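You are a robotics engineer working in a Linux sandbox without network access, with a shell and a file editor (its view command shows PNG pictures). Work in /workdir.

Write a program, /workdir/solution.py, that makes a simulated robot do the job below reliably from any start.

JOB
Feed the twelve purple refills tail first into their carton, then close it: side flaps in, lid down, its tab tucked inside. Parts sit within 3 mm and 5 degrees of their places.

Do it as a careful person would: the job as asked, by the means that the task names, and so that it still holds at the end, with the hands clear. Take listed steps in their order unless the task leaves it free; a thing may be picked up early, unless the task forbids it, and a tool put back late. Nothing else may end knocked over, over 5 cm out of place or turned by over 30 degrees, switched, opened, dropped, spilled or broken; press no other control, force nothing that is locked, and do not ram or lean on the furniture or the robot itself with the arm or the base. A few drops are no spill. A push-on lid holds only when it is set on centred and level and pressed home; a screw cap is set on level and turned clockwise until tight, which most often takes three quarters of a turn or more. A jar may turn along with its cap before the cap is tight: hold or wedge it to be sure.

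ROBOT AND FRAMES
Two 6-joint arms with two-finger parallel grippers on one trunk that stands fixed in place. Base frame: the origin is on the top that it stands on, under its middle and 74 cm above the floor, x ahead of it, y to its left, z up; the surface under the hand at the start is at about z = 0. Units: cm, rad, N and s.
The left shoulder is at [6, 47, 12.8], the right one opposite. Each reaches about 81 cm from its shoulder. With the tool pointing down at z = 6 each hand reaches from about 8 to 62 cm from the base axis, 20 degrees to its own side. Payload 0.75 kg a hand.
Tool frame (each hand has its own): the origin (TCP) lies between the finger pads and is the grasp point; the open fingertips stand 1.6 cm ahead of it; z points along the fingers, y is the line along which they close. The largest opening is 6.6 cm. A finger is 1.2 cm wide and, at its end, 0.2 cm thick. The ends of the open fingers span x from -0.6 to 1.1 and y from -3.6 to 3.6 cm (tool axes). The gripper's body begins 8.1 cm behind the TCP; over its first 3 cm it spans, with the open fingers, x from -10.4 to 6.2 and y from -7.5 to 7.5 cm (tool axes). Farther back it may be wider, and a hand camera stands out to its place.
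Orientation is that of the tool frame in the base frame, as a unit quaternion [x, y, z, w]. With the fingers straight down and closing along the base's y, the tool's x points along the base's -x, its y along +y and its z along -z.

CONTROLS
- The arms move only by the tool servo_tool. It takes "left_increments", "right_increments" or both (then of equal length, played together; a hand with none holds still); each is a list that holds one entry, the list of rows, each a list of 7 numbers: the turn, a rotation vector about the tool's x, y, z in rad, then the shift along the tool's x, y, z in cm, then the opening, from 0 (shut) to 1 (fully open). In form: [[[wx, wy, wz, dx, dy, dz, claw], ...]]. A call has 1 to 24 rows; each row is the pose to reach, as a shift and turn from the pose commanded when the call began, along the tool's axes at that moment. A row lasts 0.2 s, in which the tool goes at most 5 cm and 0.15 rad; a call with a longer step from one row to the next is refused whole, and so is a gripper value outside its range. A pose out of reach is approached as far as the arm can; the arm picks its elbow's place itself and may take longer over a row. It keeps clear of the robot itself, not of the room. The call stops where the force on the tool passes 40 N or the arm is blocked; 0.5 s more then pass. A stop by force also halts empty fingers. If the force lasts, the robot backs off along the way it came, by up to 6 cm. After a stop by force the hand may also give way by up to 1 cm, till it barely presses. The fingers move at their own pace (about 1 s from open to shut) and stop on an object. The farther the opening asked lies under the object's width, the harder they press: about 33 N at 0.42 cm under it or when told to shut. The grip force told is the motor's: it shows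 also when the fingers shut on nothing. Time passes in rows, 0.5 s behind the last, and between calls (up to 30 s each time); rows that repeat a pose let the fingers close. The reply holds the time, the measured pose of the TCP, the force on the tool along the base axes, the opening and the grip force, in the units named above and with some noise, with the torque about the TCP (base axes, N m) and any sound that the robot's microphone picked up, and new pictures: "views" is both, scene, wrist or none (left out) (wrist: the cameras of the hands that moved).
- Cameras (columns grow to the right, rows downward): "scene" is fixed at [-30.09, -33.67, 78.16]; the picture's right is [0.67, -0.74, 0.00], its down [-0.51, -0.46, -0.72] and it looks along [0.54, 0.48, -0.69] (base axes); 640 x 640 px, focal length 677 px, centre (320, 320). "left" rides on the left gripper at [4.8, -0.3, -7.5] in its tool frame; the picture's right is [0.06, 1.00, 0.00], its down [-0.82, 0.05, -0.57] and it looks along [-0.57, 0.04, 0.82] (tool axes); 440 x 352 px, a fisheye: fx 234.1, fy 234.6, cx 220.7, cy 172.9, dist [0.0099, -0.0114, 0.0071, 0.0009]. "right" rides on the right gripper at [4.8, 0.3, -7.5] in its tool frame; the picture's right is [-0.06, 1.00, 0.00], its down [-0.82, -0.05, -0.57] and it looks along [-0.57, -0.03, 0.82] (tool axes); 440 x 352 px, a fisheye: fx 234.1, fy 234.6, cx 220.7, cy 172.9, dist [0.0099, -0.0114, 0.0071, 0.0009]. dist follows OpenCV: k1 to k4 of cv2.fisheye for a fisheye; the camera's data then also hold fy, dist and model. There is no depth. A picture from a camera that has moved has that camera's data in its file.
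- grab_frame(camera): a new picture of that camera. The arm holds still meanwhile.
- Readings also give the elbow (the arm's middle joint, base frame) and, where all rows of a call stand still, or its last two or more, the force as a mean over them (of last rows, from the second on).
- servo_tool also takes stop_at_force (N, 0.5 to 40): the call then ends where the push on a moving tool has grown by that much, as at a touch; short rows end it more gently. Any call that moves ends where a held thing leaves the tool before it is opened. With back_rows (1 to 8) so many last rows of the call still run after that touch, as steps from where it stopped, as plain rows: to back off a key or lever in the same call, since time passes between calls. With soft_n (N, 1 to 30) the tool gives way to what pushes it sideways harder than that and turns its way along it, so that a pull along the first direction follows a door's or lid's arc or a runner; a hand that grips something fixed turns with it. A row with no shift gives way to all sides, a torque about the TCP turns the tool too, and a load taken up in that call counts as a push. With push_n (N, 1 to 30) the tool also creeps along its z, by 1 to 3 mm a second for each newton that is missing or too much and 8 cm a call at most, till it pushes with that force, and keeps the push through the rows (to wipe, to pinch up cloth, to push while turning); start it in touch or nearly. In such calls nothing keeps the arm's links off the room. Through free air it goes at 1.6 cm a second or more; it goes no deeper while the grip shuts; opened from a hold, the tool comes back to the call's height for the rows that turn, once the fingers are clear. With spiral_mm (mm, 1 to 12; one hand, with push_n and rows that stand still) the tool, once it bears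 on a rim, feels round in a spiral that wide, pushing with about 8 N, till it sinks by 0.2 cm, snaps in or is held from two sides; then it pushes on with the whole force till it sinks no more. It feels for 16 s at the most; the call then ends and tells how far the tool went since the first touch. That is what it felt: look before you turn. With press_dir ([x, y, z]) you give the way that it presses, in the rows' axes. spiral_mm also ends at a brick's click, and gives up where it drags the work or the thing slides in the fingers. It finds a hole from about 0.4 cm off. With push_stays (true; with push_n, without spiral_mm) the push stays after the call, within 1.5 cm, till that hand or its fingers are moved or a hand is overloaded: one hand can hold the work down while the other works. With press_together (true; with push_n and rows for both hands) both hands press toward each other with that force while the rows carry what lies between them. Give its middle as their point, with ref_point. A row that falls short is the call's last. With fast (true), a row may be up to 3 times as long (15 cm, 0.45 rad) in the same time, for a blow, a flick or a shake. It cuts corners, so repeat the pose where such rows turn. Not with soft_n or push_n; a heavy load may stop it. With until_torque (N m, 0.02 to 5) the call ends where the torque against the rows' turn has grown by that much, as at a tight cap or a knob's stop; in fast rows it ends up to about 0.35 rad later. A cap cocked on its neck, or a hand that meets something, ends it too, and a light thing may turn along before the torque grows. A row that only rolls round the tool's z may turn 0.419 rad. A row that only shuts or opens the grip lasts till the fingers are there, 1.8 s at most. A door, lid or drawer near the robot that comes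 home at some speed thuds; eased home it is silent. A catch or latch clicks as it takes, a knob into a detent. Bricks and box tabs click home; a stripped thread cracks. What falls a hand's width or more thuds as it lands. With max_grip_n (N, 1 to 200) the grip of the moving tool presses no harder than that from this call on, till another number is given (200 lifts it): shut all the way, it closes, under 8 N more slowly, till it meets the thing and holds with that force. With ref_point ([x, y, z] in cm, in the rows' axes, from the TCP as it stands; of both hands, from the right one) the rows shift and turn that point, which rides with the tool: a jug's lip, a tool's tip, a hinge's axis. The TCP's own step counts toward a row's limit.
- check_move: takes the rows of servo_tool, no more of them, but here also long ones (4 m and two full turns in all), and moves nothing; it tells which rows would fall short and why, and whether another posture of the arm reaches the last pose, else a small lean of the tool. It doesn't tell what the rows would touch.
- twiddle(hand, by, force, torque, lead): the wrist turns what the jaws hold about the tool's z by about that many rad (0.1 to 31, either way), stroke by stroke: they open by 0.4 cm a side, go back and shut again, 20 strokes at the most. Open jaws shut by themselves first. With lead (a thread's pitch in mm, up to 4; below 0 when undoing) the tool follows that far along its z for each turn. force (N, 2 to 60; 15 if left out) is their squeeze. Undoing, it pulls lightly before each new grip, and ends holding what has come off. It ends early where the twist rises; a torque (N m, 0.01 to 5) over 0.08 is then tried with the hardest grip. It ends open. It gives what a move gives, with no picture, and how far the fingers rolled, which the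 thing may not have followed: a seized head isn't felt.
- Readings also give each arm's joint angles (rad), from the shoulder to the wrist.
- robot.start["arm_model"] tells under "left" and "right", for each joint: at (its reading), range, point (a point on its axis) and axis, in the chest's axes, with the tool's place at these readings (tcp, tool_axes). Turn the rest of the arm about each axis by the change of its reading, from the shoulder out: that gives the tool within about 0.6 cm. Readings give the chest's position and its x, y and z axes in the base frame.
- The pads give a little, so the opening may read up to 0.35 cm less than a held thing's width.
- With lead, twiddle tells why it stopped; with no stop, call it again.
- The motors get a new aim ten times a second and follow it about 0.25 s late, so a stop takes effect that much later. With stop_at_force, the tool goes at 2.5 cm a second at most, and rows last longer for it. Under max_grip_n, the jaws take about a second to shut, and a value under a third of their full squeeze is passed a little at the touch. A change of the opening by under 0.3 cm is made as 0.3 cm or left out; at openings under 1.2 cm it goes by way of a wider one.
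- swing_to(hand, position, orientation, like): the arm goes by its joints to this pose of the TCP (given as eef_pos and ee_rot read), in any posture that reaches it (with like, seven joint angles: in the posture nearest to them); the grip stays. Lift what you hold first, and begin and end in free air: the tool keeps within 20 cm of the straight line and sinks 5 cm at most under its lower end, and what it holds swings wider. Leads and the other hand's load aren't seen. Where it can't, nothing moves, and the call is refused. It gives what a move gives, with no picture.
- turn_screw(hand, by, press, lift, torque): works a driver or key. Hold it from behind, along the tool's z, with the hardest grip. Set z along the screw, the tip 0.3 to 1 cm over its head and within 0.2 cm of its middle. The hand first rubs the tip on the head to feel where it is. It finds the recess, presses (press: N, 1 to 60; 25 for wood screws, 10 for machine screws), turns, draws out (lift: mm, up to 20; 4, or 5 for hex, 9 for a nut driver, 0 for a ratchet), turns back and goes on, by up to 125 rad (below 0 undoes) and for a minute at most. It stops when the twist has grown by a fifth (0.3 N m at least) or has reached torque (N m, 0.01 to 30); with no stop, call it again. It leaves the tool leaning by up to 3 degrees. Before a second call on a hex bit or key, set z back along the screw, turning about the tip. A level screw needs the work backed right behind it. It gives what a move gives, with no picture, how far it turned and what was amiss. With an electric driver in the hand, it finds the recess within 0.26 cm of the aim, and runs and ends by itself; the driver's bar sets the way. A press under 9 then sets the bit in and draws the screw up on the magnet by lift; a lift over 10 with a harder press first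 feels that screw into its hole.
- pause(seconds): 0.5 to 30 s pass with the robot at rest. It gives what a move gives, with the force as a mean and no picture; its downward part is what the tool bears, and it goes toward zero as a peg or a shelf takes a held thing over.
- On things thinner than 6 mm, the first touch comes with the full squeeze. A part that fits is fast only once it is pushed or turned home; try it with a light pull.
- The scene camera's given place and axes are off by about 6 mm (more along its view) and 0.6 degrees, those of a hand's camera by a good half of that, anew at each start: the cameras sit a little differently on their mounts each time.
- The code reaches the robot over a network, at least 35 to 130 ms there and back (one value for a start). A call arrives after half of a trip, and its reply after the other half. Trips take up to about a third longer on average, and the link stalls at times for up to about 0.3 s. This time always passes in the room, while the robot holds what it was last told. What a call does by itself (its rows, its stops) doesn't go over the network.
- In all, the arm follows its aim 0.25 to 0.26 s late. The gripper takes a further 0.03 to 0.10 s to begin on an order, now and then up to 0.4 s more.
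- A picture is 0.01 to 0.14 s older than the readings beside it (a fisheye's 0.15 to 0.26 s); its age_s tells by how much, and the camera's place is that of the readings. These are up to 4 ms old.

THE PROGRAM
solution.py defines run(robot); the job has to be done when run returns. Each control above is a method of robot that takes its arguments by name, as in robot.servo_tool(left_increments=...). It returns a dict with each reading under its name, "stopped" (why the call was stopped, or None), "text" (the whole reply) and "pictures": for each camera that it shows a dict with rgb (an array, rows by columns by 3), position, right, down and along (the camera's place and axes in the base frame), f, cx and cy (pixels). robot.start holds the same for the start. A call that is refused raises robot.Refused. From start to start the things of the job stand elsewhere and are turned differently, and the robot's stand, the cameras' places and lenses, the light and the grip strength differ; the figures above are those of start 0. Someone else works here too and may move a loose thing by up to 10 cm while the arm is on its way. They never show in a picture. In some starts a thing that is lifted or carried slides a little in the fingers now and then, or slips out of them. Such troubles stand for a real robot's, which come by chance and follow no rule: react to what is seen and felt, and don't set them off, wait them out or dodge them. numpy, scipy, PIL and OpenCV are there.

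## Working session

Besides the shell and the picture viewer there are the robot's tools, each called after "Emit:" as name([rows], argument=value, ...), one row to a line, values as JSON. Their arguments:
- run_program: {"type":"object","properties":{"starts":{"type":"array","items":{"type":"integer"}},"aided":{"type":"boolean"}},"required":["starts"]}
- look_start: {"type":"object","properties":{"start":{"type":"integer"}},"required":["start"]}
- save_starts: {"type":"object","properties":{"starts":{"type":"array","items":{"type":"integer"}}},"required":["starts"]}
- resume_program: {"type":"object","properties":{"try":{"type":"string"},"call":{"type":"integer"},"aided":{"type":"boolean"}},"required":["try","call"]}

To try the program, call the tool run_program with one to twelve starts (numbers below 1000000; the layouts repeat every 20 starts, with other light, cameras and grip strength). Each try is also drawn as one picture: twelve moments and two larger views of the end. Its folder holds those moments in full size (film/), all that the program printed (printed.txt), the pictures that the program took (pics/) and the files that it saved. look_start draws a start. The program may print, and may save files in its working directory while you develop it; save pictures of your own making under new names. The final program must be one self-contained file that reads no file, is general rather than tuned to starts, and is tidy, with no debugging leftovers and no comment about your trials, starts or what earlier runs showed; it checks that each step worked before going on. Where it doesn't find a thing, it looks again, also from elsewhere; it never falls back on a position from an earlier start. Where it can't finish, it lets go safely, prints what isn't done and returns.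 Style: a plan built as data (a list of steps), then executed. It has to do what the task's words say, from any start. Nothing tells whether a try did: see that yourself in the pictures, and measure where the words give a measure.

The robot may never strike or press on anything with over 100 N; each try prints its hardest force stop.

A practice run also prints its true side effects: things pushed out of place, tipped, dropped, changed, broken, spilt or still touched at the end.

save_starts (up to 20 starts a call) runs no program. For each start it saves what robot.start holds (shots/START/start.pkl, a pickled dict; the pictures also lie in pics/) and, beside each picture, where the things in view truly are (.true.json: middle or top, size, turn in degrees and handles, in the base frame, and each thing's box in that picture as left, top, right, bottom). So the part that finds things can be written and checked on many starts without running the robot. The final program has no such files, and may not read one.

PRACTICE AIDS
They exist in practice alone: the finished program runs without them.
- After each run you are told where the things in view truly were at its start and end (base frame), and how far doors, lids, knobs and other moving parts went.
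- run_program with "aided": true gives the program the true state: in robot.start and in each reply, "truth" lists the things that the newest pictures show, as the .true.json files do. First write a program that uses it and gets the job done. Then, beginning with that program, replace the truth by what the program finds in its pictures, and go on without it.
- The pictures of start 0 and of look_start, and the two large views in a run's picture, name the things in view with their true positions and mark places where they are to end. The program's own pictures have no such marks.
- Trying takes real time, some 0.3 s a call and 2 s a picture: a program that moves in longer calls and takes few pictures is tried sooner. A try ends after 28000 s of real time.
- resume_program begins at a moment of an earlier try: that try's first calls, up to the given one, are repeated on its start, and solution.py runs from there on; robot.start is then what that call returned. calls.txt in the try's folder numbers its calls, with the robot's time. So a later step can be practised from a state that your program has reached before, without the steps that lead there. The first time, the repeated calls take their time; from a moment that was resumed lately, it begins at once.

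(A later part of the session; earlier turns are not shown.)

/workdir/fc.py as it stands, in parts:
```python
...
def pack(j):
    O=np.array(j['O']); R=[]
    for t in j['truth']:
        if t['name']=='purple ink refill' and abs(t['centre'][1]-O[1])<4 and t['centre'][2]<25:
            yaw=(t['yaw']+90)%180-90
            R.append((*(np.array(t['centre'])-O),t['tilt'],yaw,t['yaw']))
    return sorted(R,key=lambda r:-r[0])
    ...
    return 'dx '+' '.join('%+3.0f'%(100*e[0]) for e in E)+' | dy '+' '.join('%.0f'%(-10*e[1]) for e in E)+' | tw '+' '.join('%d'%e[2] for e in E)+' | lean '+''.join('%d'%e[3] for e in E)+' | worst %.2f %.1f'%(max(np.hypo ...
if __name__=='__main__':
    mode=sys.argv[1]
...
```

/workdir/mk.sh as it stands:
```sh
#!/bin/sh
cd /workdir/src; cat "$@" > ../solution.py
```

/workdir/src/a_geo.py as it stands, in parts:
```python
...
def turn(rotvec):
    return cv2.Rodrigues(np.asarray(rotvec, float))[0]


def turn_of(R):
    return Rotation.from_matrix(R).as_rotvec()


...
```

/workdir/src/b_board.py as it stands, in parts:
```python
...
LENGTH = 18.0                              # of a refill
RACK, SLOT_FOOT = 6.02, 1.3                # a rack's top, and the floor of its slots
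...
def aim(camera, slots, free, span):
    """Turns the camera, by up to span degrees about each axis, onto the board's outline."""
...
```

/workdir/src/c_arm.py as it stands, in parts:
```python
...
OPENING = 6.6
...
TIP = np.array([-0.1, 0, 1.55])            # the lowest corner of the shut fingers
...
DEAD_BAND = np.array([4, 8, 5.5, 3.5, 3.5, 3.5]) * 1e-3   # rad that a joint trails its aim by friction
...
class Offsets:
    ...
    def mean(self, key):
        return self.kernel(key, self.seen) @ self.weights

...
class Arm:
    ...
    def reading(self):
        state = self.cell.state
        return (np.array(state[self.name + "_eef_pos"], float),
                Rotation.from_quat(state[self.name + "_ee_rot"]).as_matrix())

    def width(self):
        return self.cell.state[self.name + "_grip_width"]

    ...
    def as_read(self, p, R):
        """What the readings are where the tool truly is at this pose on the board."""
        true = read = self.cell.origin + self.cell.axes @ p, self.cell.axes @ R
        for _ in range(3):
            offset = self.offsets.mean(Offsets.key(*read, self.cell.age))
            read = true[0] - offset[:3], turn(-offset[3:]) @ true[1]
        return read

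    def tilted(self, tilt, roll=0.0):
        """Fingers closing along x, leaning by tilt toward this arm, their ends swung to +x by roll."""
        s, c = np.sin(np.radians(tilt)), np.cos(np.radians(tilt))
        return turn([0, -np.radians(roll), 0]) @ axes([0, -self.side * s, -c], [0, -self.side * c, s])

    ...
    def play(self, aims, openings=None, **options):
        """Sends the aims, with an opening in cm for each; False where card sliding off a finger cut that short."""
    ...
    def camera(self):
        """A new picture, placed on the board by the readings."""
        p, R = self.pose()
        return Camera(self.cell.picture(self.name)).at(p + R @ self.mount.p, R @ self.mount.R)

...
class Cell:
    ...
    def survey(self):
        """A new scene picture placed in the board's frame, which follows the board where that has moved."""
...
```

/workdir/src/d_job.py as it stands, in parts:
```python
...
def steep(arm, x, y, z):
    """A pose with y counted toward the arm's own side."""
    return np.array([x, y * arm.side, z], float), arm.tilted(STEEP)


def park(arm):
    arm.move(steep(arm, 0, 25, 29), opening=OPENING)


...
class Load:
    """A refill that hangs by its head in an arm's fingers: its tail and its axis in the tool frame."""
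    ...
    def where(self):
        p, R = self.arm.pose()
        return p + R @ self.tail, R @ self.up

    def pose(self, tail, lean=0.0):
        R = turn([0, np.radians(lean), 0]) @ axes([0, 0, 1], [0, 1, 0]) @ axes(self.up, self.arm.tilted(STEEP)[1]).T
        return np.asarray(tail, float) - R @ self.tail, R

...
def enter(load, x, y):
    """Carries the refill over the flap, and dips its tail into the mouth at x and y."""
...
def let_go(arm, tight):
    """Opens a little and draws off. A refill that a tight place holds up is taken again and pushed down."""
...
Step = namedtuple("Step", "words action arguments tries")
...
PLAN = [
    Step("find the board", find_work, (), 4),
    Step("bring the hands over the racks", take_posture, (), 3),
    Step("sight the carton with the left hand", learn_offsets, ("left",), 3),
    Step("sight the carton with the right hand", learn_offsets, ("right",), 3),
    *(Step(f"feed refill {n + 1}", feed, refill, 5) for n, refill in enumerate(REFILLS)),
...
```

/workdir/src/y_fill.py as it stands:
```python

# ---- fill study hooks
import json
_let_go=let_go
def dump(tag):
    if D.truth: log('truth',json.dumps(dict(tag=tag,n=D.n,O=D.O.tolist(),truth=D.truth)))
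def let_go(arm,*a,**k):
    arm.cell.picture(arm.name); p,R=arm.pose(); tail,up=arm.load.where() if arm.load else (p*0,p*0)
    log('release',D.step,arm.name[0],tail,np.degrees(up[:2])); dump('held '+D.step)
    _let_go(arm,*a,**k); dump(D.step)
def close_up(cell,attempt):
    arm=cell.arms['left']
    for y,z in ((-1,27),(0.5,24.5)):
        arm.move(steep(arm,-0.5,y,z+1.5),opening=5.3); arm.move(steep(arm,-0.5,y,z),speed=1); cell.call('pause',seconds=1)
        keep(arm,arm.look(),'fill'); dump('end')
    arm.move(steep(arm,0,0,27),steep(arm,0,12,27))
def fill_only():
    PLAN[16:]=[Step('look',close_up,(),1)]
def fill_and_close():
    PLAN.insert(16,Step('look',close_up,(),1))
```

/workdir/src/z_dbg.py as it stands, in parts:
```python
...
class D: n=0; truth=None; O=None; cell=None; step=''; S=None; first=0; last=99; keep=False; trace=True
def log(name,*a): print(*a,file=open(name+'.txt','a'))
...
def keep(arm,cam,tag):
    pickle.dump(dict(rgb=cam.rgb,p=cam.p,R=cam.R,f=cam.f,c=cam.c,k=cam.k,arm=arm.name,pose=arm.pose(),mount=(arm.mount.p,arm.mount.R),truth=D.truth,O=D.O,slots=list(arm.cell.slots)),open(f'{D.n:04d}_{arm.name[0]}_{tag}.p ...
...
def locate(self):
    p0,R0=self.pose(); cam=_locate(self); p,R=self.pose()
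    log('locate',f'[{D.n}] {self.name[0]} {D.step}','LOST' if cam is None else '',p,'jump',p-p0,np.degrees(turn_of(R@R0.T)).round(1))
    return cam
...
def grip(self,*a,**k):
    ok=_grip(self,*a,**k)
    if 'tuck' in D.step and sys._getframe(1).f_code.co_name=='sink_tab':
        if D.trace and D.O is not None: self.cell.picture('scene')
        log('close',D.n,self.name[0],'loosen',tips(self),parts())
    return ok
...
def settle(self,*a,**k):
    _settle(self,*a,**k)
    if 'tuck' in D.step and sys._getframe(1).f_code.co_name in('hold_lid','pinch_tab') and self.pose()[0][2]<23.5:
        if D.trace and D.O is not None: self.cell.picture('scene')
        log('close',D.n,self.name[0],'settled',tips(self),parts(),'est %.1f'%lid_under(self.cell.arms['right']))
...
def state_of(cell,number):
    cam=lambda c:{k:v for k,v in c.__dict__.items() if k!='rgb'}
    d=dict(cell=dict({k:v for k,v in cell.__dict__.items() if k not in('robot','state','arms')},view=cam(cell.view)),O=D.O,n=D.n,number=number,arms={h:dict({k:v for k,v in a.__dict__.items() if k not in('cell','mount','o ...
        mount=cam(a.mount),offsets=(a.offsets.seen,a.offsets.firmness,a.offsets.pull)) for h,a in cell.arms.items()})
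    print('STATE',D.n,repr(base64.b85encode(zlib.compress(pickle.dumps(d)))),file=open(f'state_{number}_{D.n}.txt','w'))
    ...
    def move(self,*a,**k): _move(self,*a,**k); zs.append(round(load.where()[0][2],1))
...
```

```bash
cd /workdir && cat > src/e83.py <<'E'
GRASP=19.5
def pick(arm):
    slot = next((slot for slot in arm.cell.slots if slot[1] * arm.side > 0), None)
    x, y = slot[0], abs(slot[1])
    over, head = steep(arm, x, y + 0.7, 22.3), steep(arm, x, y + 0.7, GRASP)
    arm.move(steep(arm, x, y, 26), over, opening=2.6)
    arm.cell.survey()
    arm.look()
    arm.settle(over, 0.3, 1)
    arm.move(head, speed=1.2)
    arm.settle(head, 0.15, 2)
    arm.look()
    arm.grip(0, 5)
    arm.load = Load(arm, slot)
    p, R = arm.pose()
    arm.load.depth = SLOT_FOOT+LENGTH-(p+R@TIP)[2]
    arm.cell.slots.remove(slot)
    arm.move((p + [0, 0, 6], R), speed=1.2)
def led(arm,pose):
    p,R=arm.as_read(*pose); lead=np.mean(arm.leads[-5:],0)
    return p+lead[:3],turn(lead[3:])@R
Goal=namedtuple('Goal','x y z lean')
INWARD=1.0
def posed(load,tail,lean):
    R=turn([-load.arm.side*np.radians(INWARD),0,0])@load.pose(tail,lean)[1]
    return np.asarray(tail,float)-R@load.tail,R
def way(load,g):
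    arm=load.arm; out=-arm.side
    goal=np.array([g.x+BIAS[arm.name],g.y*out+BIASY[arm.name],g.z]); room=np.clip(g.x+1.85,.1,.8)
    return goal,lambda t,u,back=0:posed(load,goal+[-room*t-back,-out*(.55*u+back),4.5*u],g.lean)
def error(load,g):
    goal,at=way(load,g); return load.where()[0]-goal,np.degrees(turn_of(load.arm.pose()[1]@at(0,0)[1].T))
def stroke(load,g,prev,learn=True):
    arm=load.arm; goal,at=way(load,g); slack=DEAD_BAND*[-1,1,1,1,-1,-1]
    rows=[]
    if prev is not None:
        was=way(load,prev)[1]; rows=[was(0,0,.35),was(.2,.3,.35),was(.7,.7,.25)]
        a,b=was(1,1,.2)[0],at(1,1)[0]; k=2+int(abs(a-b)[1]/.25)
        rows+=[(a+(b-a)*(i+1)/k,at(1,1)[1]) for i in range(k)]+[at(1,1)]*2
    rows+=[at(t,t) for t in (.8,.6,.4,.25,.1,0,0,0)]
    arm.play([(*led(arm,r),slack) for r in rows])
    p,R=arm.reading(); lead=np.r_[arm.aim[0]-p,turn_of(arm.aim[1]@R.T)]
    arm.leads.append(lead)
    log('lead',D.step[12:],arm.name[0],lead[:3],np.degrees(lead[3:]))
def note(load,g,tag):
    arm=load.arm; arm.locate(); dump('stroke %s'%D.step[12:]); tail,up=load.where(); e,off=error(load,g)
    log('ob',D.n,'  held',leans(),'  ',tag,'e',e,off,'mid',(tail+9*up)[:2])
def lower(load,n):
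    arm=load.arm; out=-arm.side; mouth=load.where()[0]; g=goal_of(n,load); prev=None
    first=not hasattr(arm,'leads'); trial=Goal(-.6,1.0,4,0)
    top=way(load,trial if first else g)[1](1,1); end=top[0]+top[1]@load.tail
    for z in (15,11):
        arm.move(load.pose([*(end+(mouth-end)*(z-end[2])/12)[:2],z],0),speed=1)
    arm.move(top,speed=1)
    if first:
        p,R=arm.reading(); arm.leads=[np.r_[arm.aim[0]-p,turn_of(arm.aim[1]@R.T)]]
        for i in range(3): stroke(load,trial,prev); arm.leads=arm.leads[i==0:]; prev=trial
        arm.locate()
    for i in range(12):
        stroke(load,g,prev); prev=g
        for look in (0,1):
            e,off=error(load,g)
            bad=max(abs(e[1])/.15,abs(e[2])/.2,abs(off).max()/.6,abs(off[1])/.25,abs(e[0])/.08)
            good=bad<1+.1*i
            if look or not (good or i==0): break
            note(load,g,'go%d'%i)
        log('all',D.step[12:],arm.name[0],i,e,off)
        if good: break
def _lg(arm, tight):
    load=arm.load; arm.load = None; before=arm.pose()
    arm.grip(0.4,5)
    p, R = arm.pose(); log('all','   opened',p-before[0],np.degrees(turn_of(R@before[1].T)),arm.width(),'tip',p+R@TIP,'depth %.2f'%load.depth)
    arm.move((p + [0, 0, 1.6], R), speed=.4)
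    arm.move(steep(arm, -.3, 0, 24),speed=1)
    arm.move(steep(arm, -.3, 0, 26.5),opening=5.3)
    keep(arm,arm.locate() or arm.camera(),'fill'); log('ob',D.n,D.step[12:],leans())
    arm.move(steep(arm, 0, 12, 27))
_let_go=_lg
def feed(cell, attempt, hand, n):
    arm = cell.arms[hand]; other,=[a for a in cell.arms.values() if a is not arm]
    if abs(other.pose()[0][1]) < 22: park(other)
    if arm.load is None: pick(arm)
    enter(arm.load, np.clip(XS[n]-.8,-1.75,-.3), -0.9 * arm.side)
    lower(arm.load, n)
    let_go(arm, False)
BIAS={'left':-.02,'right':.07}; BIASY={'left':.06,'right':-.06}
XS=[1.63-.652*(k//2)+.13*(-1)**k for k in range(12)]
def goal_of(n,load):
    top=18-load.depth   # from the tail to the fingertip
    return Goal(XS[n],1.55,(20.6 if n<1 else 20.4 if n>9 else 20.1)-top,0.0)
PLAN[4:16]=[Step(f"feed refill {n + 1}", feed, (('left','right')[n%2], n), 2) for n in range(12)]
def put_back(arm): pass
def rods():
    T=[(*(np.array(t['centre'])-D.O),t['tilt']) for t in D.truth if t['name']=='purple ink refill']
    return sorted([r for r in T if abs(r[1])<4],key=lambda r:-r[0])
def pivot():
    for t in D.truth:
        if t['name'].endswith('lid'): return 'c%+.0f%+.0f'%tuple(10*(np.array(t['pivot'])-D.O-[2.1,0,0])[:2])
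    return 'c?'
def leans():
    S=rods()
    return pivot()+' '+' | '.join(' '.join('%.1f:%.0f%s'%(r[0],abs(r[1])*10-10,'' if r[3]==90 else '/%d'%abs(90-r[3])) for r in S if r[1]*s>0) for s in (-1,1))
D.trace=False
def carry_out(cell,step,_c=carry_out):
    if step.words in('look',): state_of(cell,PLAN.index(step)+D.first)
    return _c(cell,step)
fill_only()
E
./mk.sh a_geo.py b_board.py c_arm.py d_job.py z_dbg.py y_fill.py e83.py && python3 -c "import solution"
```

```text
(no output)
```

Emit:
run_program(starts=[1021,1384], aided=true)

```text
start 1021: the program ran to its end; ended at 531 s after 402 calls; force stops 0; side effects: none; picture: runs/119_start1021/film.png
truly, at the start (base frame, cm): purple ink refill middle [14.8, 14.0, 10.3], turned 180.0 degrees; purple ink refill middle [22.8, 14.0, 10.3], turned 180.0 degrees; purple ink refill middle [14.8, 18.5, 10.3], turned 180.0 degrees; purple ink refill middle [22.8, 18.5, 10.3], turned 180.0 degrees; purple ink refill middle [14.8, 23.0, 10.3], turned 180.0 degrees; purple ink refill middle [22.8, 23.0, 10.3], turned 180.0 degrees; purple ink refill middle [14.8, -13.0, 10.3], turned 180.0 degrees; purple ink refill middle [22.8, -13.0, 10.3], turned 180.0 degrees; purple ink refill middle [14.8, -17.5, 10.3], turned 180.0 degrees; purple ink refill middle [22.8, -17.5, 10.3], turned 180.0 degrees; purple ink refill middle [14.8, -22.0, 10.3], turned 180.0 degrees; purple ink refill middle [22.8, -22.0, 10.3], turned 180.0 degrees; purple ink carton tuck tab middle [23.4, 0.5, 24.1], turned to 12.0 degrees (shut 100.0, open 0.0); purple ink carton lid middle [22.0, 0.5, 21.7], turned to 122.0 degrees (shut 0.0, open 150.0); purple ink carton left flap middle [19.0, 3.6, 21.1], turned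 to 112.0 degrees (shut 0.0, open 140.0); purple ink carton right flap middle [19.0, -2.7, 21.0], turned to 118.0 degrees (shut 0.0, open 140.0)
truly, at the end (base frame, cm): purple ink refill middle [18.3, -0.7, 10.5], turned 180.0 degrees; purple ink refill middle [17.7, -0.6, 10.5], turned 179.0 degrees; purple ink refill middle [19.5, -0.7, 10.5], turned 178.0 degrees; purple ink refill middle [18.9, -0.7, 10.5], turned 180.0 degrees; purple ink refill middle [20.5, -0.7, 10.5], turned 180.0 degrees; purple ink refill middle [20.1, -0.7, 10.5], turned 175.0 degrees; purple ink refill middle [18.1, 1.8, 10.5], turned 180.0 degrees; purple ink refill middle [17.5, 1.7, 10.5], turned 177.0 degrees; purple ink refill middle [19.2, 1.8, 10.5], turned 180.0 degrees; purple ink refill middle [18.6, 1.7, 10.5], turned -180.0 degrees; purple ink refill middle [20.7, 1.8, 10.5], turned -178.0 degrees; purple ink refill middle [19.8, 1.6, 10.5], turned -179.0 degrees; purple ink carton left flap middle [18.9, 3.6, 21.1], turned to 112.1 degrees (shut 0.0, open 140.0); purple ink carton right flap middle [18.9, -2.6, 21.0], turned to 118.1 degrees (shut 0.0, open 140.0); purple ink carton tuck tab middle [23.6, 0.5, 24.0], turned to 12.0 degrees (shut 100.0, open 0.0); purple ink carton lid middle [22.1, 0.5, 21.6], turned to 126.0 degrees (shut 0.0, open 150.0)
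truly, parts that move: purple ink carton tuck tab turns from 100 (shut) to 0 (open) degrees: 12 at the start, 12 to 12 on the way, 12 at the end; purple ink carton lid turns from 0 (shut) to 150 (open) degrees: 122 at the start, 121.9 to 128.2 on the way, 126 at the end; purple ink carton left flap turns from 0 (shut) to 140 (open) degrees: 112 at the start, 112 to 112.1 on the way, 112.1 at the end; purple ink carton right flap turns from 0 (shut) to 140 (open) degrees: 118 at the start, 118 to 118.1 on the way, 118.1 at the end
Done: twelve refills are in the carton, and it is closed.
lef 112.1 lid 126 rig 118.1 tuc 12 [2. 0.]

start 1384: the program ran to its end; ended at 417 s after 316 calls; force stops 0; side effects: dozen refill is still touched; picture: runs/119_start1384/film.png
truly, at the start (base frame, cm): purple ink refill middle [14.8, 14.0, 10.3], turned -180.0 degrees; purple ink refill middle [22.8, 14.0, 10.3], turned -180.0 degrees; purple ink refill middle [14.8, 18.5, 10.3], turned -180.0 degrees; purple ink refill middle [22.8, 18.5, 10.3], turned -180.0 degrees; purple ink refill middle [14.8, 23.0, 10.3], turned -180.0 degrees; purple ink refill middle [22.8, 23.0, 10.3], turned -180.0 degrees; purple ink refill middle [14.8, -13.0, 10.3], turned -180.0 degrees; purple ink refill middle [22.8, -13.0, 10.3], turned -180.0 degrees; purple ink refill middle [14.8, -17.5, 10.3], turned -180.0 degrees; purple ink refill middle [22.8, -17.5, 10.3], turned -180.0 degrees; purple ink refill middle [14.8, -22.0, 10.3], turned -180.0 degrees; purple ink refill middle [22.8, -22.0, 10.3], turned -180.0 degrees; purple ink carton tuck tab middle [23.4, 0.5, 24.1], turned to 12.0 degrees (shut 100.0, open 0.0); purple ink carton lid middle [22.0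, 0.5, 21.7], turned to 122.0 degrees (shut 0.0, open 150.0); purple ink carton right flap middle [19.0, -2.7, 21.0], turned to 118.0 degrees (shut 0.0, open 140.0); purple ink carton left flap middle [18.9, 3.6, 21.1], turned to 112.0 degrees (shut 0.0, open 140.0)
truly, at the end (base frame, cm): purple ink refill middle [17.0, -0.8, 31.8], turned 89.0 degrees; purple ink refill middle [22.8, 14.0, 10.3], turned 122.0 degrees; purple ink refill middle [19.8, -0.7, 10.5], turned 180.0 degrees; purple ink refill middle [19.3, -0.6, 10.5], turned -177.0 degrees; purple ink refill middle [20.3, -0.7, 10.5], turned 180.0 degrees; purple ink refill middle [14.8, -13.0, 10.3], turned 152.0 degrees; purple ink refill middle [22.8, -13.0, 10.3], turned 152.0 degrees; purple ink refill middle [19.6, 1.8, 10.5], turned 180.0 degrees; purple ink refill middle [18.4, 1.8, 10.5], turned 177.0 degrees; purple ink carton tuck tab middle [23.7, 0.6, 24.0], turned to 12.0 degrees (shut 100.0, open 0.0); purple ink carton lid middle [22.2, 0.6, 21.6], turned to 124.7 degrees (shut 0.0, open 150.0); purple ink carton right flap middle [19.0, -2.6, 21.0], turned to 118.1 degrees (shut 0.0, open 140.0); purple ink carton left flap middle [19.0, 3.7, 21.1], turned to 113.3 degrees (shut 0.0, open 140.0); purple ink refill carton middle [18.9, 0.6, 10.7], turned -90.0 degrees; refill packing board middle [18.8, 0.5, 3.5], turned -90.0 degrees; practice cloth middle [31.0, -53.8, 1.5], its own corners [[22.3, -47.1, 2.0], [20.3, -60.6, 0.2], [38.8, -59.4, 1.2], [40.8, -49.1, 0.1]], 31% lying open
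truly, parts that move: purple ink carton tuck tab turns from 100 (shut) to 0 (open) degrees: 12 at the start, 12 to 12 on the way, 12 at the end; purple ink carton lid turns from 0 (shut) to 150 (open) degrees: 122 at the start, 121.9 to 126.1 on the way, 124.7 at the end; purple ink carton right flap turns from 0 (shut) to 140 (open) degrees: 118 at the start, 118 to 118.1 on the way, 118.1 at the end; purple ink carton left flap turns from 0 (shut) to 140 (open) degrees: 112 at the start, 112 to 113.3 on the way, 113.3 at the end
feed refill 9: the refill's tail has caught at the mouth
feed refill 9: the refill's tail has caught at the mouth
Not done: feed refill 9; feed refill 10; feed refill 11; feed refill 12; look
lef 113.3 lid 124.8 rig 118.1 tuc 12 [2.1 0.1]
```

```bash
cd /workdir && for s in 1021 1384; do cut -c1-175 runs/119_start$s/ob.txt | sed 's/  */ /g' | head -26; echo; done
```

```text
52 held c-0-1 1.7:3/1 | go0 e [-0.13 -0.04 0. ] [-0.17 0.34 0.1 ] mid [ 1.66 -1.35]
55 held c-0-1 1.8:3 | go2 e [-0.02 -0.03 -0.03] [-0.01 0.11 -0.08] mid [ 1.74 -1.36]
61 1 c-1-1 -0.2:3/13 | 
88 held c-0+1 -2.0:2 | 1.5:3 go0 e [ 0.01 -0.1 -0.08] [-0.1 -0.04 0.17] mid [1.57 1.25]
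94 2 c-0+1 0.1:1/13 | 1.9:3/3
117 held c-0-1 1.8:3/2 1.2:3 | 1.9:2/2 go0 e [ 0.05 -0.02 0. ] [-0.17 -0.01 -0.19] mid [ 1.14 -1.33]
123 3 c-0-1 1.8:3/2 1.3:3/2 | 1.9:2/1
149 held c-0+1 1.8:2/2 1.4:1/2 | 2.0:3/1 0.9:3 go0 e [ 0.02 -0.15 -0.18] [-0.3 -0.1 -0.4] mid [0.92 1.23]
151 held c-0+1 1.8:2/2 1.4:1/2 | 2.0:3/1 0.8:3 go1 e [-0. -0.03 0.04] [ 0.12 -0.13 -0.09] mid [0.9 1.29]
157 4 c-0+1 1.8:2/2 1.4:1/2 | 2.0:3/1 0.8:1
182 held c-0-1 1.8:3/2 1.4:3/2 0.5:3 | 2.0:2/1 1.1:-1/2 go0 e [ 0.04 -0.02 -0.05] [ 0.14 0.03 -0.06] mid [ 0.48 -1.37]
188 5 c-0-1 1.8:3/2 1.4:3/2 0.8:3/3 | 2.0:2/1 1.1:-1/2
210 held c-0+1 1.8:2/2 1.4:1/2 0.8:1/2 | 2.0:3/1 1.1:1/2 0.2:3 go0 e [ 0.02 -0.07 -0.07] [-0.13 -0.02 -0.03] mid [0.29 1.28]
216 6 c-0+1 1.8:2/2 1.4:1/2 0.7:1/2 | 2.0:3/1 1.1:1/2 0.2:3/1
239 held c-0-1 1.8:3/2 1.4:3/2 0.7:3/2 -0.2:3 | 2.0:2/1 1.0:0/2 0.4:1/2 go0 e [-0.02 -0.05 -0.03] [-0.06 -0.18 0.2 ] mid [-0.26 -1.37]
245 7 c-0-1 1.8:3/2 1.4:3/2 0.7:3/2 -0.3:3 | 2.0:2/1 1.1:0/2 0.4:1/2
267 held c-0+1 1.8:2/2 1.4:1/2 0.8:1/2 0.1:2/2 | 2.0:3/1 1.1:1/2 0.4:3/2 -0.5:3 go0 e [-0.03 -0.02 -0. ] [-0.09 0.05 0.01] mid [-0.41 1.32]
273 8 c-0+1 1.8:2/2 1.4:1/2 0.8:1/2 0.1:2/2 | 2.0:3/1 1.1:1/2 0.4:3/2 -0.1:2/3
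296 held c-0+0 1.8:3/2 1.4:2/2 0.8:2/2 0.2:3/3 -0.9:3 | 1.9:3/1 1.0:0/2 0.4:2/2 -0.1:1/3 go0 e [-0.02 -0.06 -0.04] [-0.09 0.03 0.1 ] mid [-0.89 -1.37]
302 9 c-0+0 1.8:3/2 1.4:2/2 0.8:2/2 0.2:3/3 -0.4:2/4 | 1.9:3/1 1.0:0/2 0.4:2/2 -0.1:1/3
324 held c-1+1 1.8:2/1 1.3:2/1 0.7:1/1 0.2:2/2 -0.4:2/2 | 1.9:3/1 1.0:1/1 0.4:3/2 -0.1:2/2 -1.0:2 go0 e [ 0.16 -0.03 0.14] [ 0.08 -0.2 -0.17] mid [-0.91 1.29]
326 held c-1+1 1.8:2/1 1.3:2/1 0.7:1/1 0.2:2/2 -0.5:2/2 | 1.9:3/1 1.0:1/1 0.4:3/2 -0.1:2/2 -1.1:3 go1 e [-0.01 0.01 0.04] [ 0.11 -0.08 -0.02] mid [-1.06 1.33]
332 10 c-1+1 1.8:2/1 1.3:2/1 0.7:1/1 0.2:2/2 -0.5:2/2 | 1.9:3/1 1.0:1/1 0.4:3/2 -0.1:2/2 -1.1:3
355 held c-1+0 1.8:3/1 1.3:2/1 0.7:2/1 0.2:3/2 -0.4:3/2 -1.3:2 | 1.9:3/1 1.0:0/1 0.4:2/2 -0.2:1/2 -0.8:2/2 go0 e [0.25 0.1 0.07] [ 0.21 -0.21 0.06] mid [-1.3 -1.27]
358 held c-1+0 1.8:3/1 1.3:3/1 0.7:2/1 0.2:3/2 -0.4:3/2 -1.6:3 | 1.9:3/1 1.0:0/1 0.4:2/2 -0.2:1/2 -0.8:2/2 go2 e [-0.05 -0.02 0.09] [-0.05 0.06 0.02] mid [-1.57 -1.35]
364 11 c-1+0 1.8:3/1 1.3:3/1 0.7:2/1 0.2:3/2 -0.4:3/2 -1.6:3 | 1.9:3/1 1.0:0/1 0.4:2/2 -0.2:1/2 -0.8:2/2

54 held c-0-1 1.7:3 | go0 e [-0.04 -0.09 -0.1 ] [ 0.02 -0.08 -0. ] mid [ 1.69 -1.43]
60 1 c-1-1 1.8:3 | 
87 held c-0+1 2.0:2/1 | 1.5:2 go0 e [ 0.07 -0.17 -0.23] [-0.15 -0.1 -0.03] mid [1.62 1.18]
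89 held c-0+1 1.8:2 | 1.4:3 go1 e [-0.08 -0.05 -0.16] [0. 0.15 0.06] mid [1.52 1.29]
95 2 c-0+1 1.8:2 | 1.4:3
118 held c-0-1 1.9:3 1.2:3 | 1.6:2/1 go0 e [ 0.1 -0.01 0.03] [-0.19 0.11 -0.12] mid [ 1.21 -1.31]
120 held c-0-1 1.8:3 1.2:3 | 1.5:2 go1 e [ 0.06 -0.06 -0.05] [-0.15 -0.16 0.17] mid [ 1.13 -1.37]
126 3 c-0-1 1.8:3 1.1:3 | 1.5:2
149 held c-0+1 2.0:2/1 1.4:1/2 | 1.7:3/2 0.8:3 go0 e [ 0.02 0.03 -0.02] [ 0.02 -0.13 0.03] mid [0.92 1.36]
155 4 c-0+1 2.0:2/1 1.4:1/2 | 1.7:3/2 0.6:3
179 held c-0-1 2.0:3/1 1.5:3/2 0.6:3 | 1.8:2/2 1.1:1/2 go0 e [ 0.12 0.04 -0.08] [ 0.2 -0.13 -0.09] mid [ 0.54 -1.32]
181 held c-0-1 2.0:3/1 1.5:3/2 0.4:3 | 1.8:2/2 1.1:1/2 go1 e [-0.06 -0.01 0.07] [0.07 0.08 0.04] mid [ 0.38 -1.35]
187 5 c-0-1 2.0:3/1 1.5:3/2 0.5:3 | 1.8:2/2 1.2:1/2
209 held c-0+1 2.0:2/1 1.5:1/2 0.5:1 | 1.8:3/2 1.2:3/2 0.2:3 go0 e [-0.05 0.06 0.04] [ 0.04 0.09 -0.04] mid [0.23 1.38]
215 6 c-0+1 2.0:2/1 1.5:1/2 0.5:1 | 1.8:3/2 1.2:3/2 0.1:3
241 held c-0-1 2.0:3/1 1.5:3/2 0.6:3/1 -0.1:3 | 1.8:2/2 1.2:1/2 0.3:1/1 go0 e [ 0.07 0.01 -0.05] [-0.03 -0.02 0.15] mid [-0.14 -1.32]
247 7 c-0-1 2.0:3/1 1.5:3/2 0.9:3/2 0.0:3 | 1.8:2/2 1.3:2/2 0.6:2/2
269 held c-0+1 2.0:2/1 1.5:2/2 0.9:1/2 0.3:1/2 | 1.8:3/2 1.3:3/2 0.6:3/3 -0.4:3 go0 e [ 0.06 0.08 -0.09] [-0.06 -0.04 0.01] mid [-0.33 1.42]
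275 8 c-0+1 2.0:2/1 1.5:2/2 0.9:1/3 0.4:1/3 | 1.8:3/2 1.3:3/2 0.7:3/3 -0.4:3
```

```bash
cd /workdir && python3 - <<'E'
import json,glob,numpy as np,collections
from fc import pack
T=collections.Counter(); ex=[]
for f in sorted(glob.glob('runs/*/truth.txt')):
    try: J=[json.loads(l) for l in open(f)]
    except Exception: continue
    seen=set()
    for j in J:
        if not j['tag'].startswith(('feed','end')): continue
        R=[r for r in pack(j) if r[2]<10.7]
        for a in R:
            for b in R:
                if a[1]<0<b[1] and abs(a[0]-b[0])<.55:
                    k=(round(a[0],1),round(b[0],1),round(b[1]-a[1],1))
                    if k in seen: continue
                    seen.add(k); T[(round(b[1]-a[1],1),round(abs(a[0]-b[0]),1))]+=1
                    if abs(a[0]-b[0])<.05: ex.append((f[5:-10],j['tag'],np.round(a,1).tolist(),np.round(b,1).tolist()))
for s in (2.0,2.1,2.2,2.3,2.4,2.5,2.6,2.7): print(s,[T[(s,d)] for d in (0,.1,.2,.3,.4,.5)])
for e in ex[::max(1,len(ex)//12)]: print(e)
E
```

```text
2.0 [0, 0, 2, 6, 6, 2]
2.1 [0, 0, 9, 16, 16, 4]
2.2 [2, 4, 15, 33, 38, 8]
2.3 [13, 20, 45, 85, 50, 23]
2.4 [22, 52, 93, 139, 64, 34]
2.5 [35, 67, 167, 190, 52, 56]
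2.6 [5, 8, 20, 24, 2, 7]
2.7 [0, 0, 1, 2, 0, 0]
('049_start3013', 'feed refill 8', [-0.4, -1.0, 10.5, 86.0, 13.0, -167.0], [-0.4, 1.2, 10.5, 87.0, 7.0, -173.0])
('049_start3136', 'feed refill 11', [0.9, -1.0, 10.5, 87.0, 9.0, -171.0], [0.9, 1.3, 10.5, 88.0, 5.0, -175.0])
('054_start3013', 'feed refill 12', [-0.6, -1.2, 10.5, 86.0, 0.0, 180.0], [-0.6, 1.3, 10.5, 86.0, -4.0, 176.0])
('075_start1021', 'feed refill 9', [0.9, -1.3, 10.5, 87.0, 3.0, -177.0], [0.9, 1.2, 10.5, 88.0, 2.0, -178.0])
('075_start3013', 'end', [1.3, -1.3, 10.5, 90.0, 2.0, -178.0], [1.3, 1.2, 10.5, 90.0, 17.0, -163.0])
('081_start1021', 'feed refill 11', [-1.2, -1.3, 10.5, 91.0, -4.0, -4.0], [-1.2, 1.3, 10.5, 90.0, -10.0, -10.0])
('087_start1021', 'feed refill 8', [1.2, -1.3, 10.5, 90.0, 3.0, -177.0], [1.2, 1.2, 10.5, 90.0, 0.0, 180.0])
('090_start1021', 'feed refill 9', [0.4, -1.3, 10.5, 87.0, -5.0, 175.0], [0.4, 1.1, 10.5, 87.0, -7.0, 173.0])
('090_start1384', 'feed refill 12', [-0.1, -1.1, 10.5, 87.0, 9.0, -171.0], [-0.1, 1.3, 10.5, 87.0, 0.0, -180.0])
('092_start1021', 'feed refill 12', [0.1, -1.2, 10.5, 92.0, 1.0, 1.0], [0.1, 1.3, 10.5, 92.0, 0.0, 0.0])
('092_start1384', 'feed refill 6', [-1.6, -1.3, 10.5, 90.0, -7.0, -7.0], [-1.6, 1.2, 10.5, 90.0, -9.0, 171.0])
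('093_start1021', 'feed refill 3', [-2.0, -1.0, 10.5, 90.0, -1.0, -1.0], [-2.0, 1.3, 10.5, 90.0, 5.0, 5.0])
('093_start1021', 'feed refill 10', [-1.3, -1.3, 10.5, 90.0, -9.0, 171.0], [-1.3, 1.1, 10.5, 90.0, -8.0, 172.0])
```

```bash
cd /workdir && cat > sim2.py <<'E'
import numpy as np,sys
rng=np.random.default_rng(0)
L=18.;H=16.;G=981*1.5/L
def project(h,half,wall):
    n=h.shape[1]; off=half*np.arange(n); g=h+off        # g must not rise with the index
    c=np.concatenate([np.zeros((len(g),1)),np.cumsum(g,1)],1)
    i,j=np.arange(n)[:,None],np.arange(n)[None,:]
    M=np.where(j>=i,(c[:,None,1:]-c[:,:-1,None])/np.maximum(j-i+1,1),-9)
    A=np.maximum.accumulate(M[:,:,::-1],2)[:,:,::-1]; A=np.where(j>=i,A,9).min(1)
    return np.clip(A,-wall+off[-1],wall)-off
def settle(h,v,t,half,wall,alpha,tc,lift,T=2.0,dt=0.004):
    for _ in range(int(T/dt)):
        th=(h-t)/H; a=G*H*(th-alpha*np.clip((th+2*tc*v/H)/lift,-1,1))
        v=v+a*dt; n=project(h+v*dt,half,wall); v=(n-h)/dt; h=n
    return h
def tails(n,first,pitch,tt,sd):
    t=first-pitch*np.arange(12)+rng.normal(0,sd,(n,12))
    for k in range(10,-1,-1): t[:,k]=np.maximum(t[:,k],t[:,k+1]+tt)
    return t
def trial(first,pitch,half,tc,vs,n=40,sd=.06,wall=2.07,alpha=1.25):
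    t=np.tile(tails(n,first,pitch,half,sd),(len(vs),1)); h=np.tile(wall-half*np.arange(12),(len(t),1)).astype(float)
    v=-np.repeat(vs,n)[:,None]*np.ones(12)
    h=settle(h,v,t,half,wall,np.radians(alpha),tc,np.radians(.3))
    d=(h-t); up=abs(d).max(1)<.2
    return up.reshape(-1,n).mean(1),(~up&(d.mean(1)>0)).reshape(-1,n).mean(1)
if __name__=='__main__':
  vs=np.array([0,1,2,3,4,5,6,7,8,9,10,12.])
  print(' '*26,*('%4g'%v for v in vs))
  for first,pitch in((1.76,.326),(1.7,.32)):
    for half in (.26,.29):
      for tc in (.005,.02):
        u,b=trial(first,pitch,half,tc,vs)
        print(first,pitch,'t',half,'tc %.3f'%tc,*('%4d'%(100*x) for x in u),flush=True)
E
time python3 sim2.py
```

```text
                              0    1    2    3    4    5    6    7    8    9   10   12
1.76 0.326 t 0.26 tc 0.005    0    0    0   25   70    0    0    0    0    0    0    0
1.76 0.326 t 0.26 tc 0.020    0    0    0   15  100  100    0    0    0    0    0    0
1.76 0.326 t 0.29 tc 0.005    0   12   82   15    0    0    0    0    0    0    0    0
1.76 0.326 t 0.29 tc 0.020    0    5  100  100  100    0    0    0    0    0    0    0
1.7 0.32 t 0.26 tc 0.005    0    0    0    2   60    0    0    0    0    0    0    0
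1.7 0.32 t 0.26 tc 0.020    0    0    0    7   97  100    0    0    0    0    0    0
1.7 0.32 t 0.29 tc 0.005    0    0   85   25    0    0    0    0    0    0    0    0
1.7 0.32 t 0.29 tc 0.020    0    0  100  100  100    7    0    0    0    0    0    0
real	0m5.212s
user	0m4.509s
sys	0m0.710s
```

```bash
cd /workdir && cat > src/e84.py <<'E'
def probe(cell,attempt,hand,x,z,ds):
    arm=cell.arms[hand]; R=arm.tilted(75); front=np.array([.86,0,1.63])
    at=lambda d,up=0:(np.array([x,(22.5+1.35-d)*arm.side,z+up])-R@front,R)
    arm.move(at(-3,8),opening=OPENING); arm.locate(); arm.move(at(-2),opening=OPENING); cam=arm.locate(); arm.settle(at(-2))
    keep(arm,arm.camera(),'side'); arm.grip(1.6)
    for d in ds:
        arm.move(at(d),speed=.3)
        p,Rn=arm.pose(); tip=p+Rn@front
        arm.grip(0,5,max_grip_n=200); hard=arm.width()
        arm.grip(0,5,max_grip_n=2); soft=arm.width()
        log('probe',hand[0],'z %.1f d %.2f hard %.3f soft %.3f'%(tip[2],23.85-abs(tip[1]),hard,soft),cell.state[hand+'_gripper_force'])
        arm.grip(1.6,max_grip_n=200)
    arm.move(at(-3),opening=1.6); arm.move(at(-3,8))
DS=[-.3,-.1,.05,.2,.35,.5,.7,.9,1.1,1.3,1.6]
PLAN[2:]=[Step('probe',probe,('left',4,z,ds),1) for z,ds in((16.5,DS),(11,DS),(18.9,[.2,.6,1.4]))]+[Step('probe',probe,('right',4,9,DS),1)]
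carry_out=_carry
E
./mk.sh a_geo.py b_board.py c_arm.py d_job.py z_dbg.py e84.py && python3 -c "import solution"
```

```text
(no output)
```

Emit:
run_program(starts=[1021], aided=true)

```text
start 1021: the program ran to its end; ended at 282 s after 201 calls; force stops 0; side effects: none; picture: runs/120_start1021/film.png
truly, at the start (base frame, cm): purple ink refill middle [14.8, 14.0, 10.3], turned 180.0 degrees; purple ink refill middle [22.8, 14.0, 10.3], turned 180.0 degrees; purple ink refill middle [14.8, 18.5, 10.3], turned 180.0 degrees; purple ink refill middle [22.8, 18.5, 10.3], turned 180.0 degrees; purple ink refill middle [14.8, 23.0, 10.3], turned 180.0 degrees; purple ink refill middle [22.8, 23.0, 10.3], turned 180.0 degrees; purple ink refill middle [14.8, -13.0, 10.3], turned 180.0 degrees; purple ink refill middle [22.8, -13.0, 10.3], turned 180.0 degrees; purple ink refill middle [14.8, -17.5, 10.3], turned 180.0 degrees; purple ink refill middle [22.8, -17.5, 10.3], turned 180.0 degrees; purple ink refill middle [14.8, -22.0, 10.3], turned 180.0 degrees; purple ink refill middle [22.8, -22.0, 10.3], turned 180.0 degrees; purple ink carton tuck tab middle [23.4, 0.5, 24.1], turned to 12.0 degrees (shut 100.0, open 0.0); purple ink carton lid middle [22.0, 0.5, 21.7], turned to 122.0 degrees (shut 0.0, open 150.0); purple ink carton left flap middle [19.0, 3.6, 21.1], turned to 112.0 degrees (shut 0.0, open 140.0); purple ink carton right flap middle [19.0, -2.7, 21.0], turned to 118.0 degrees (shut 0.0, open 140.0)
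truly, at the end (base frame, cm): purple ink refill middle [14.8, 14.0, 10.3], turned 180.0 degrees; purple ink refill middle [22.8, 14.0, 10.3], turned 180.0 degrees; purple ink refill middle [14.8, 18.5, 10.3], turned 0.0 degrees; purple ink refill middle [22.8, 18.5, 10.3], turned 0.0 degrees; purple ink refill middle [14.8, 23.0, 10.3], turned 0.0 degrees; purple ink refill middle [22.8, 22.9, 10.3], turned 0.0 degrees; purple ink refill middle [14.7, -13.0, 10.3], turned 180.0 degrees; purple ink refill middle [22.7, -13.0, 10.3], turned 180.0 degrees; purple ink refill middle [14.7, -17.5, 10.3], turned 180.0 degrees; purple ink refill middle [22.7, -17.5, 10.3], turned 180.0 degrees; purple ink refill middle [14.7, -22.0, 10.3], turned 180.0 degrees; purple ink refill middle [22.6, -21.9, 10.3], turned 180.0 degrees; purple ink carton right flap middle [18.9, -2.7, 21.0], turned to 118.1 degrees (shut 0.0, open 140.0); purple ink carton left flap middle [18.9, 3.6, 21.1], turned to 112.1 degrees (shut 0.0, open 140.0); purple ink carton tuck tab middle [23.2, 0.5, 24.2], turned to 12.0 degrees (shut 100.0, open 0.0); purple ink carton lid middle [21.9, 0.5, 21.7], turned to 119.7 degrees (shut 0.0, open 150.0)
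truly, parts that move: purple ink carton tuck tab turns from 100 (shut) to 0 (open) degrees: 12 at the start, 12 to 12 on the way, 12 at the end; purple ink carton lid turns from 0 (shut) to 150 (open) degrees: 122 at the start, 119.7 to 122 on the way, 119.7 at the end; purple ink carton left flap turns from 0 (shut) to 140 (open) degrees: 112 at the start, 112 to 112.1 on the way, 112.1 at the end; purple ink carton right flap turns from 0 (shut) to 140 (open) degrees: 118 at the start, 118 to 118.1 on the way, 118.1 at the end
Done: twelve refills are in the carton, and it is closed.
lef 112 rig 118.1
```

```bash
cd /workdir && cat runs/120_start1021/probe.txt | head -80 && ls runs/120_start1021 && wc -l src/*.py final_v2.py
```

```text
l z 16.2 d -0.37 hard 0.000 soft 0.000 26.1
l z 16.7 d -0.09 hard 0.000 soft 0.000 25.6
l z 16.3 d -0.03 hard 0.000 soft 0.000 25.3
l z 16.6 d 0.15 hard 0.000 soft 0.000 25.8
l z 16.1 d 0.28 hard 0.090 soft 0.090 33.0
l z 16.7 d 0.44 hard 0.150 soft 0.250 4.5
l z 16.3 d 0.60 hard 0.190 soft 0.310 4.3
l z 16.8 d 0.85 hard 0.190 soft 0.280 3.8
l z 16.4 d 1.05 hard 0.310 soft 0.400 4.8
l z 16.7 d 1.29 hard 0.250 soft 0.340 4.3
l z 16.2 d 1.54 hard 0.280 soft 0.370 4.4
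l z 11.2 d -0.35 hard 0.000 soft 0.000 24.0
l z 10.9 d -0.18 hard 0.000 soft 0.000 25.9
l z 11.2 d 0.03 hard 0.000 soft 0.000 25.9
l z 10.8 d 0.15 hard 0.000 soft 0.000 26.4
l z 11.1 d 0.32 hard 0.000 soft 0.000 25.8
l z 10.9 d 0.50 hard 0.250 soft 0.340 4.4
l z 11.1 d 0.67 hard 0.280 soft 0.370 4.6
l z 10.8 d 0.92 hard 0.310 soft 0.400 4.7
l z 11.2 d 1.09 hard 0.310 soft 0.400 4.6
l z 10.8 d 1.31 hard 0.310 soft 0.400 4.5
l z 11.2 d 1.59 hard 0.310 soft 0.400 4.4
l z 18.8 d 0.21 hard 0.000 soft 0.000 33.0
l z 19.0 d 0.52 hard 0.030 soft 0.030 33.7
l z 18.7 d 1.38 hard 0.090 soft 0.090 33.1
r z 8.9 d -0.36 hard 0.000 soft 0.000 24.9
r z 9.1 d -0.07 hard 0.000 soft 0.000 25.9
r z 8.9 d 0.08 hard 0.000 soft 0.000 26.5
r z 9.0 d 0.14 hard 0.000 soft 0.000 26.1
r z 9.0 d 0.39 hard 0.150 soft 0.250 3.7
r z 9.0 d 0.38 hard 0.150 soft 0.220 4.1
r z 8.9 d 0.72 hard 0.280 soft 0.370 3.9
r z 9.1 d 0.86 hard 0.280 soft 0.370 4.0
r z 8.9 d 1.05 hard 0.310 soft 0.400 4.5
r z 9.0 d 1.25 hard 0.310 soft 0.400 4.1
r z 8.8 d 1.59 hard 0.310 soft 0.400 3.9
0025_l_side.pkl
0078_l_side.pkl
0133_l_side.pkl
0154_r_side.pkl
calls.txt
film
film.png
locate.txt
pics
printed.txt
probe.txt
solution.py
   126 src/a_geo.py
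   193 src/b_board.py
   318 src/c_arm.py
   426 src/d_job.py
    54 src/e10.py
    17 src/e11.py
    42 src/e12.py
    19 src/e13.py
    58 src/e14.py
    59 src/e15.py
     9 src/e16.py
    17 src/e17.py
    18 src/e18.py
    12 src/e19.py
    16 src/e20.py
    15 src/e21.py
    19 src/e22.py
    58 src/e23.py
    85 src/e24.py
    23 src/e25.py
    22 src/e26.py
    13 src/e27.py
    79 src/e28.py
    10 src/e29.py
     1 src/e30.py
     9 src/e31.py
     1 src/e32.py
    16 src/e33.py
    16 src/e34.py
    45 src/e35.py
    56 src/e36.py
    34 src/e37.py
    17 src/e38.py
    14 src/e39.py
    56 src/e40.py
    66 src/e41.py
    22 src/e42.py
    21 src/e43.py
    23 src/e44.py
    10 src/e45.py
    28 src/e46.py
    56 src/e47.py
    22 src/e48.py
    23 src/e49.py
    45 src/e5.py
    55 src/e50.py
    14 src/e51.py
    46 src/e52.py
    32 src/e53.py
    12 src/e54.py
    21 src/e55.py
    67 src/e56.py
     7 src/e57.py
    85 src/e58.py
    15 src/e59.py
    19 src/e60.py
   127 src/e61.py
    25 src/e62.py
     1 src/e62a.py
    21 src/e63.py
    70 src/e64.py
    77 src/e65.py
    86 src/e66.py
    95 src/e67.py
    94 src/e68.py
    15 src/e69.py
    29 src/e7.py
    88 src/e70.py
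   108 src/e71.py
   108 src/e72.py
    29 src/e73.py
     7 src/e74.py
    18 src/e75.py
    99 src/e76.py
    19 src/e77.py
   136 src/e78.py
    27 src/e79.py
    34 src/e8.py
   112 src/e80.py
    99 src/e81.py
    99 src/e82.py
   107 src/e83.py
    16 src/e84.py
    19 src/e9.py
     1 src/s_state.py
    34 src/y_close.py
    20 src/y_fill.py
    29 src/y_ob.py
   114 src/z_dbg.py
  1063 final_v2.py
  5688 total
```

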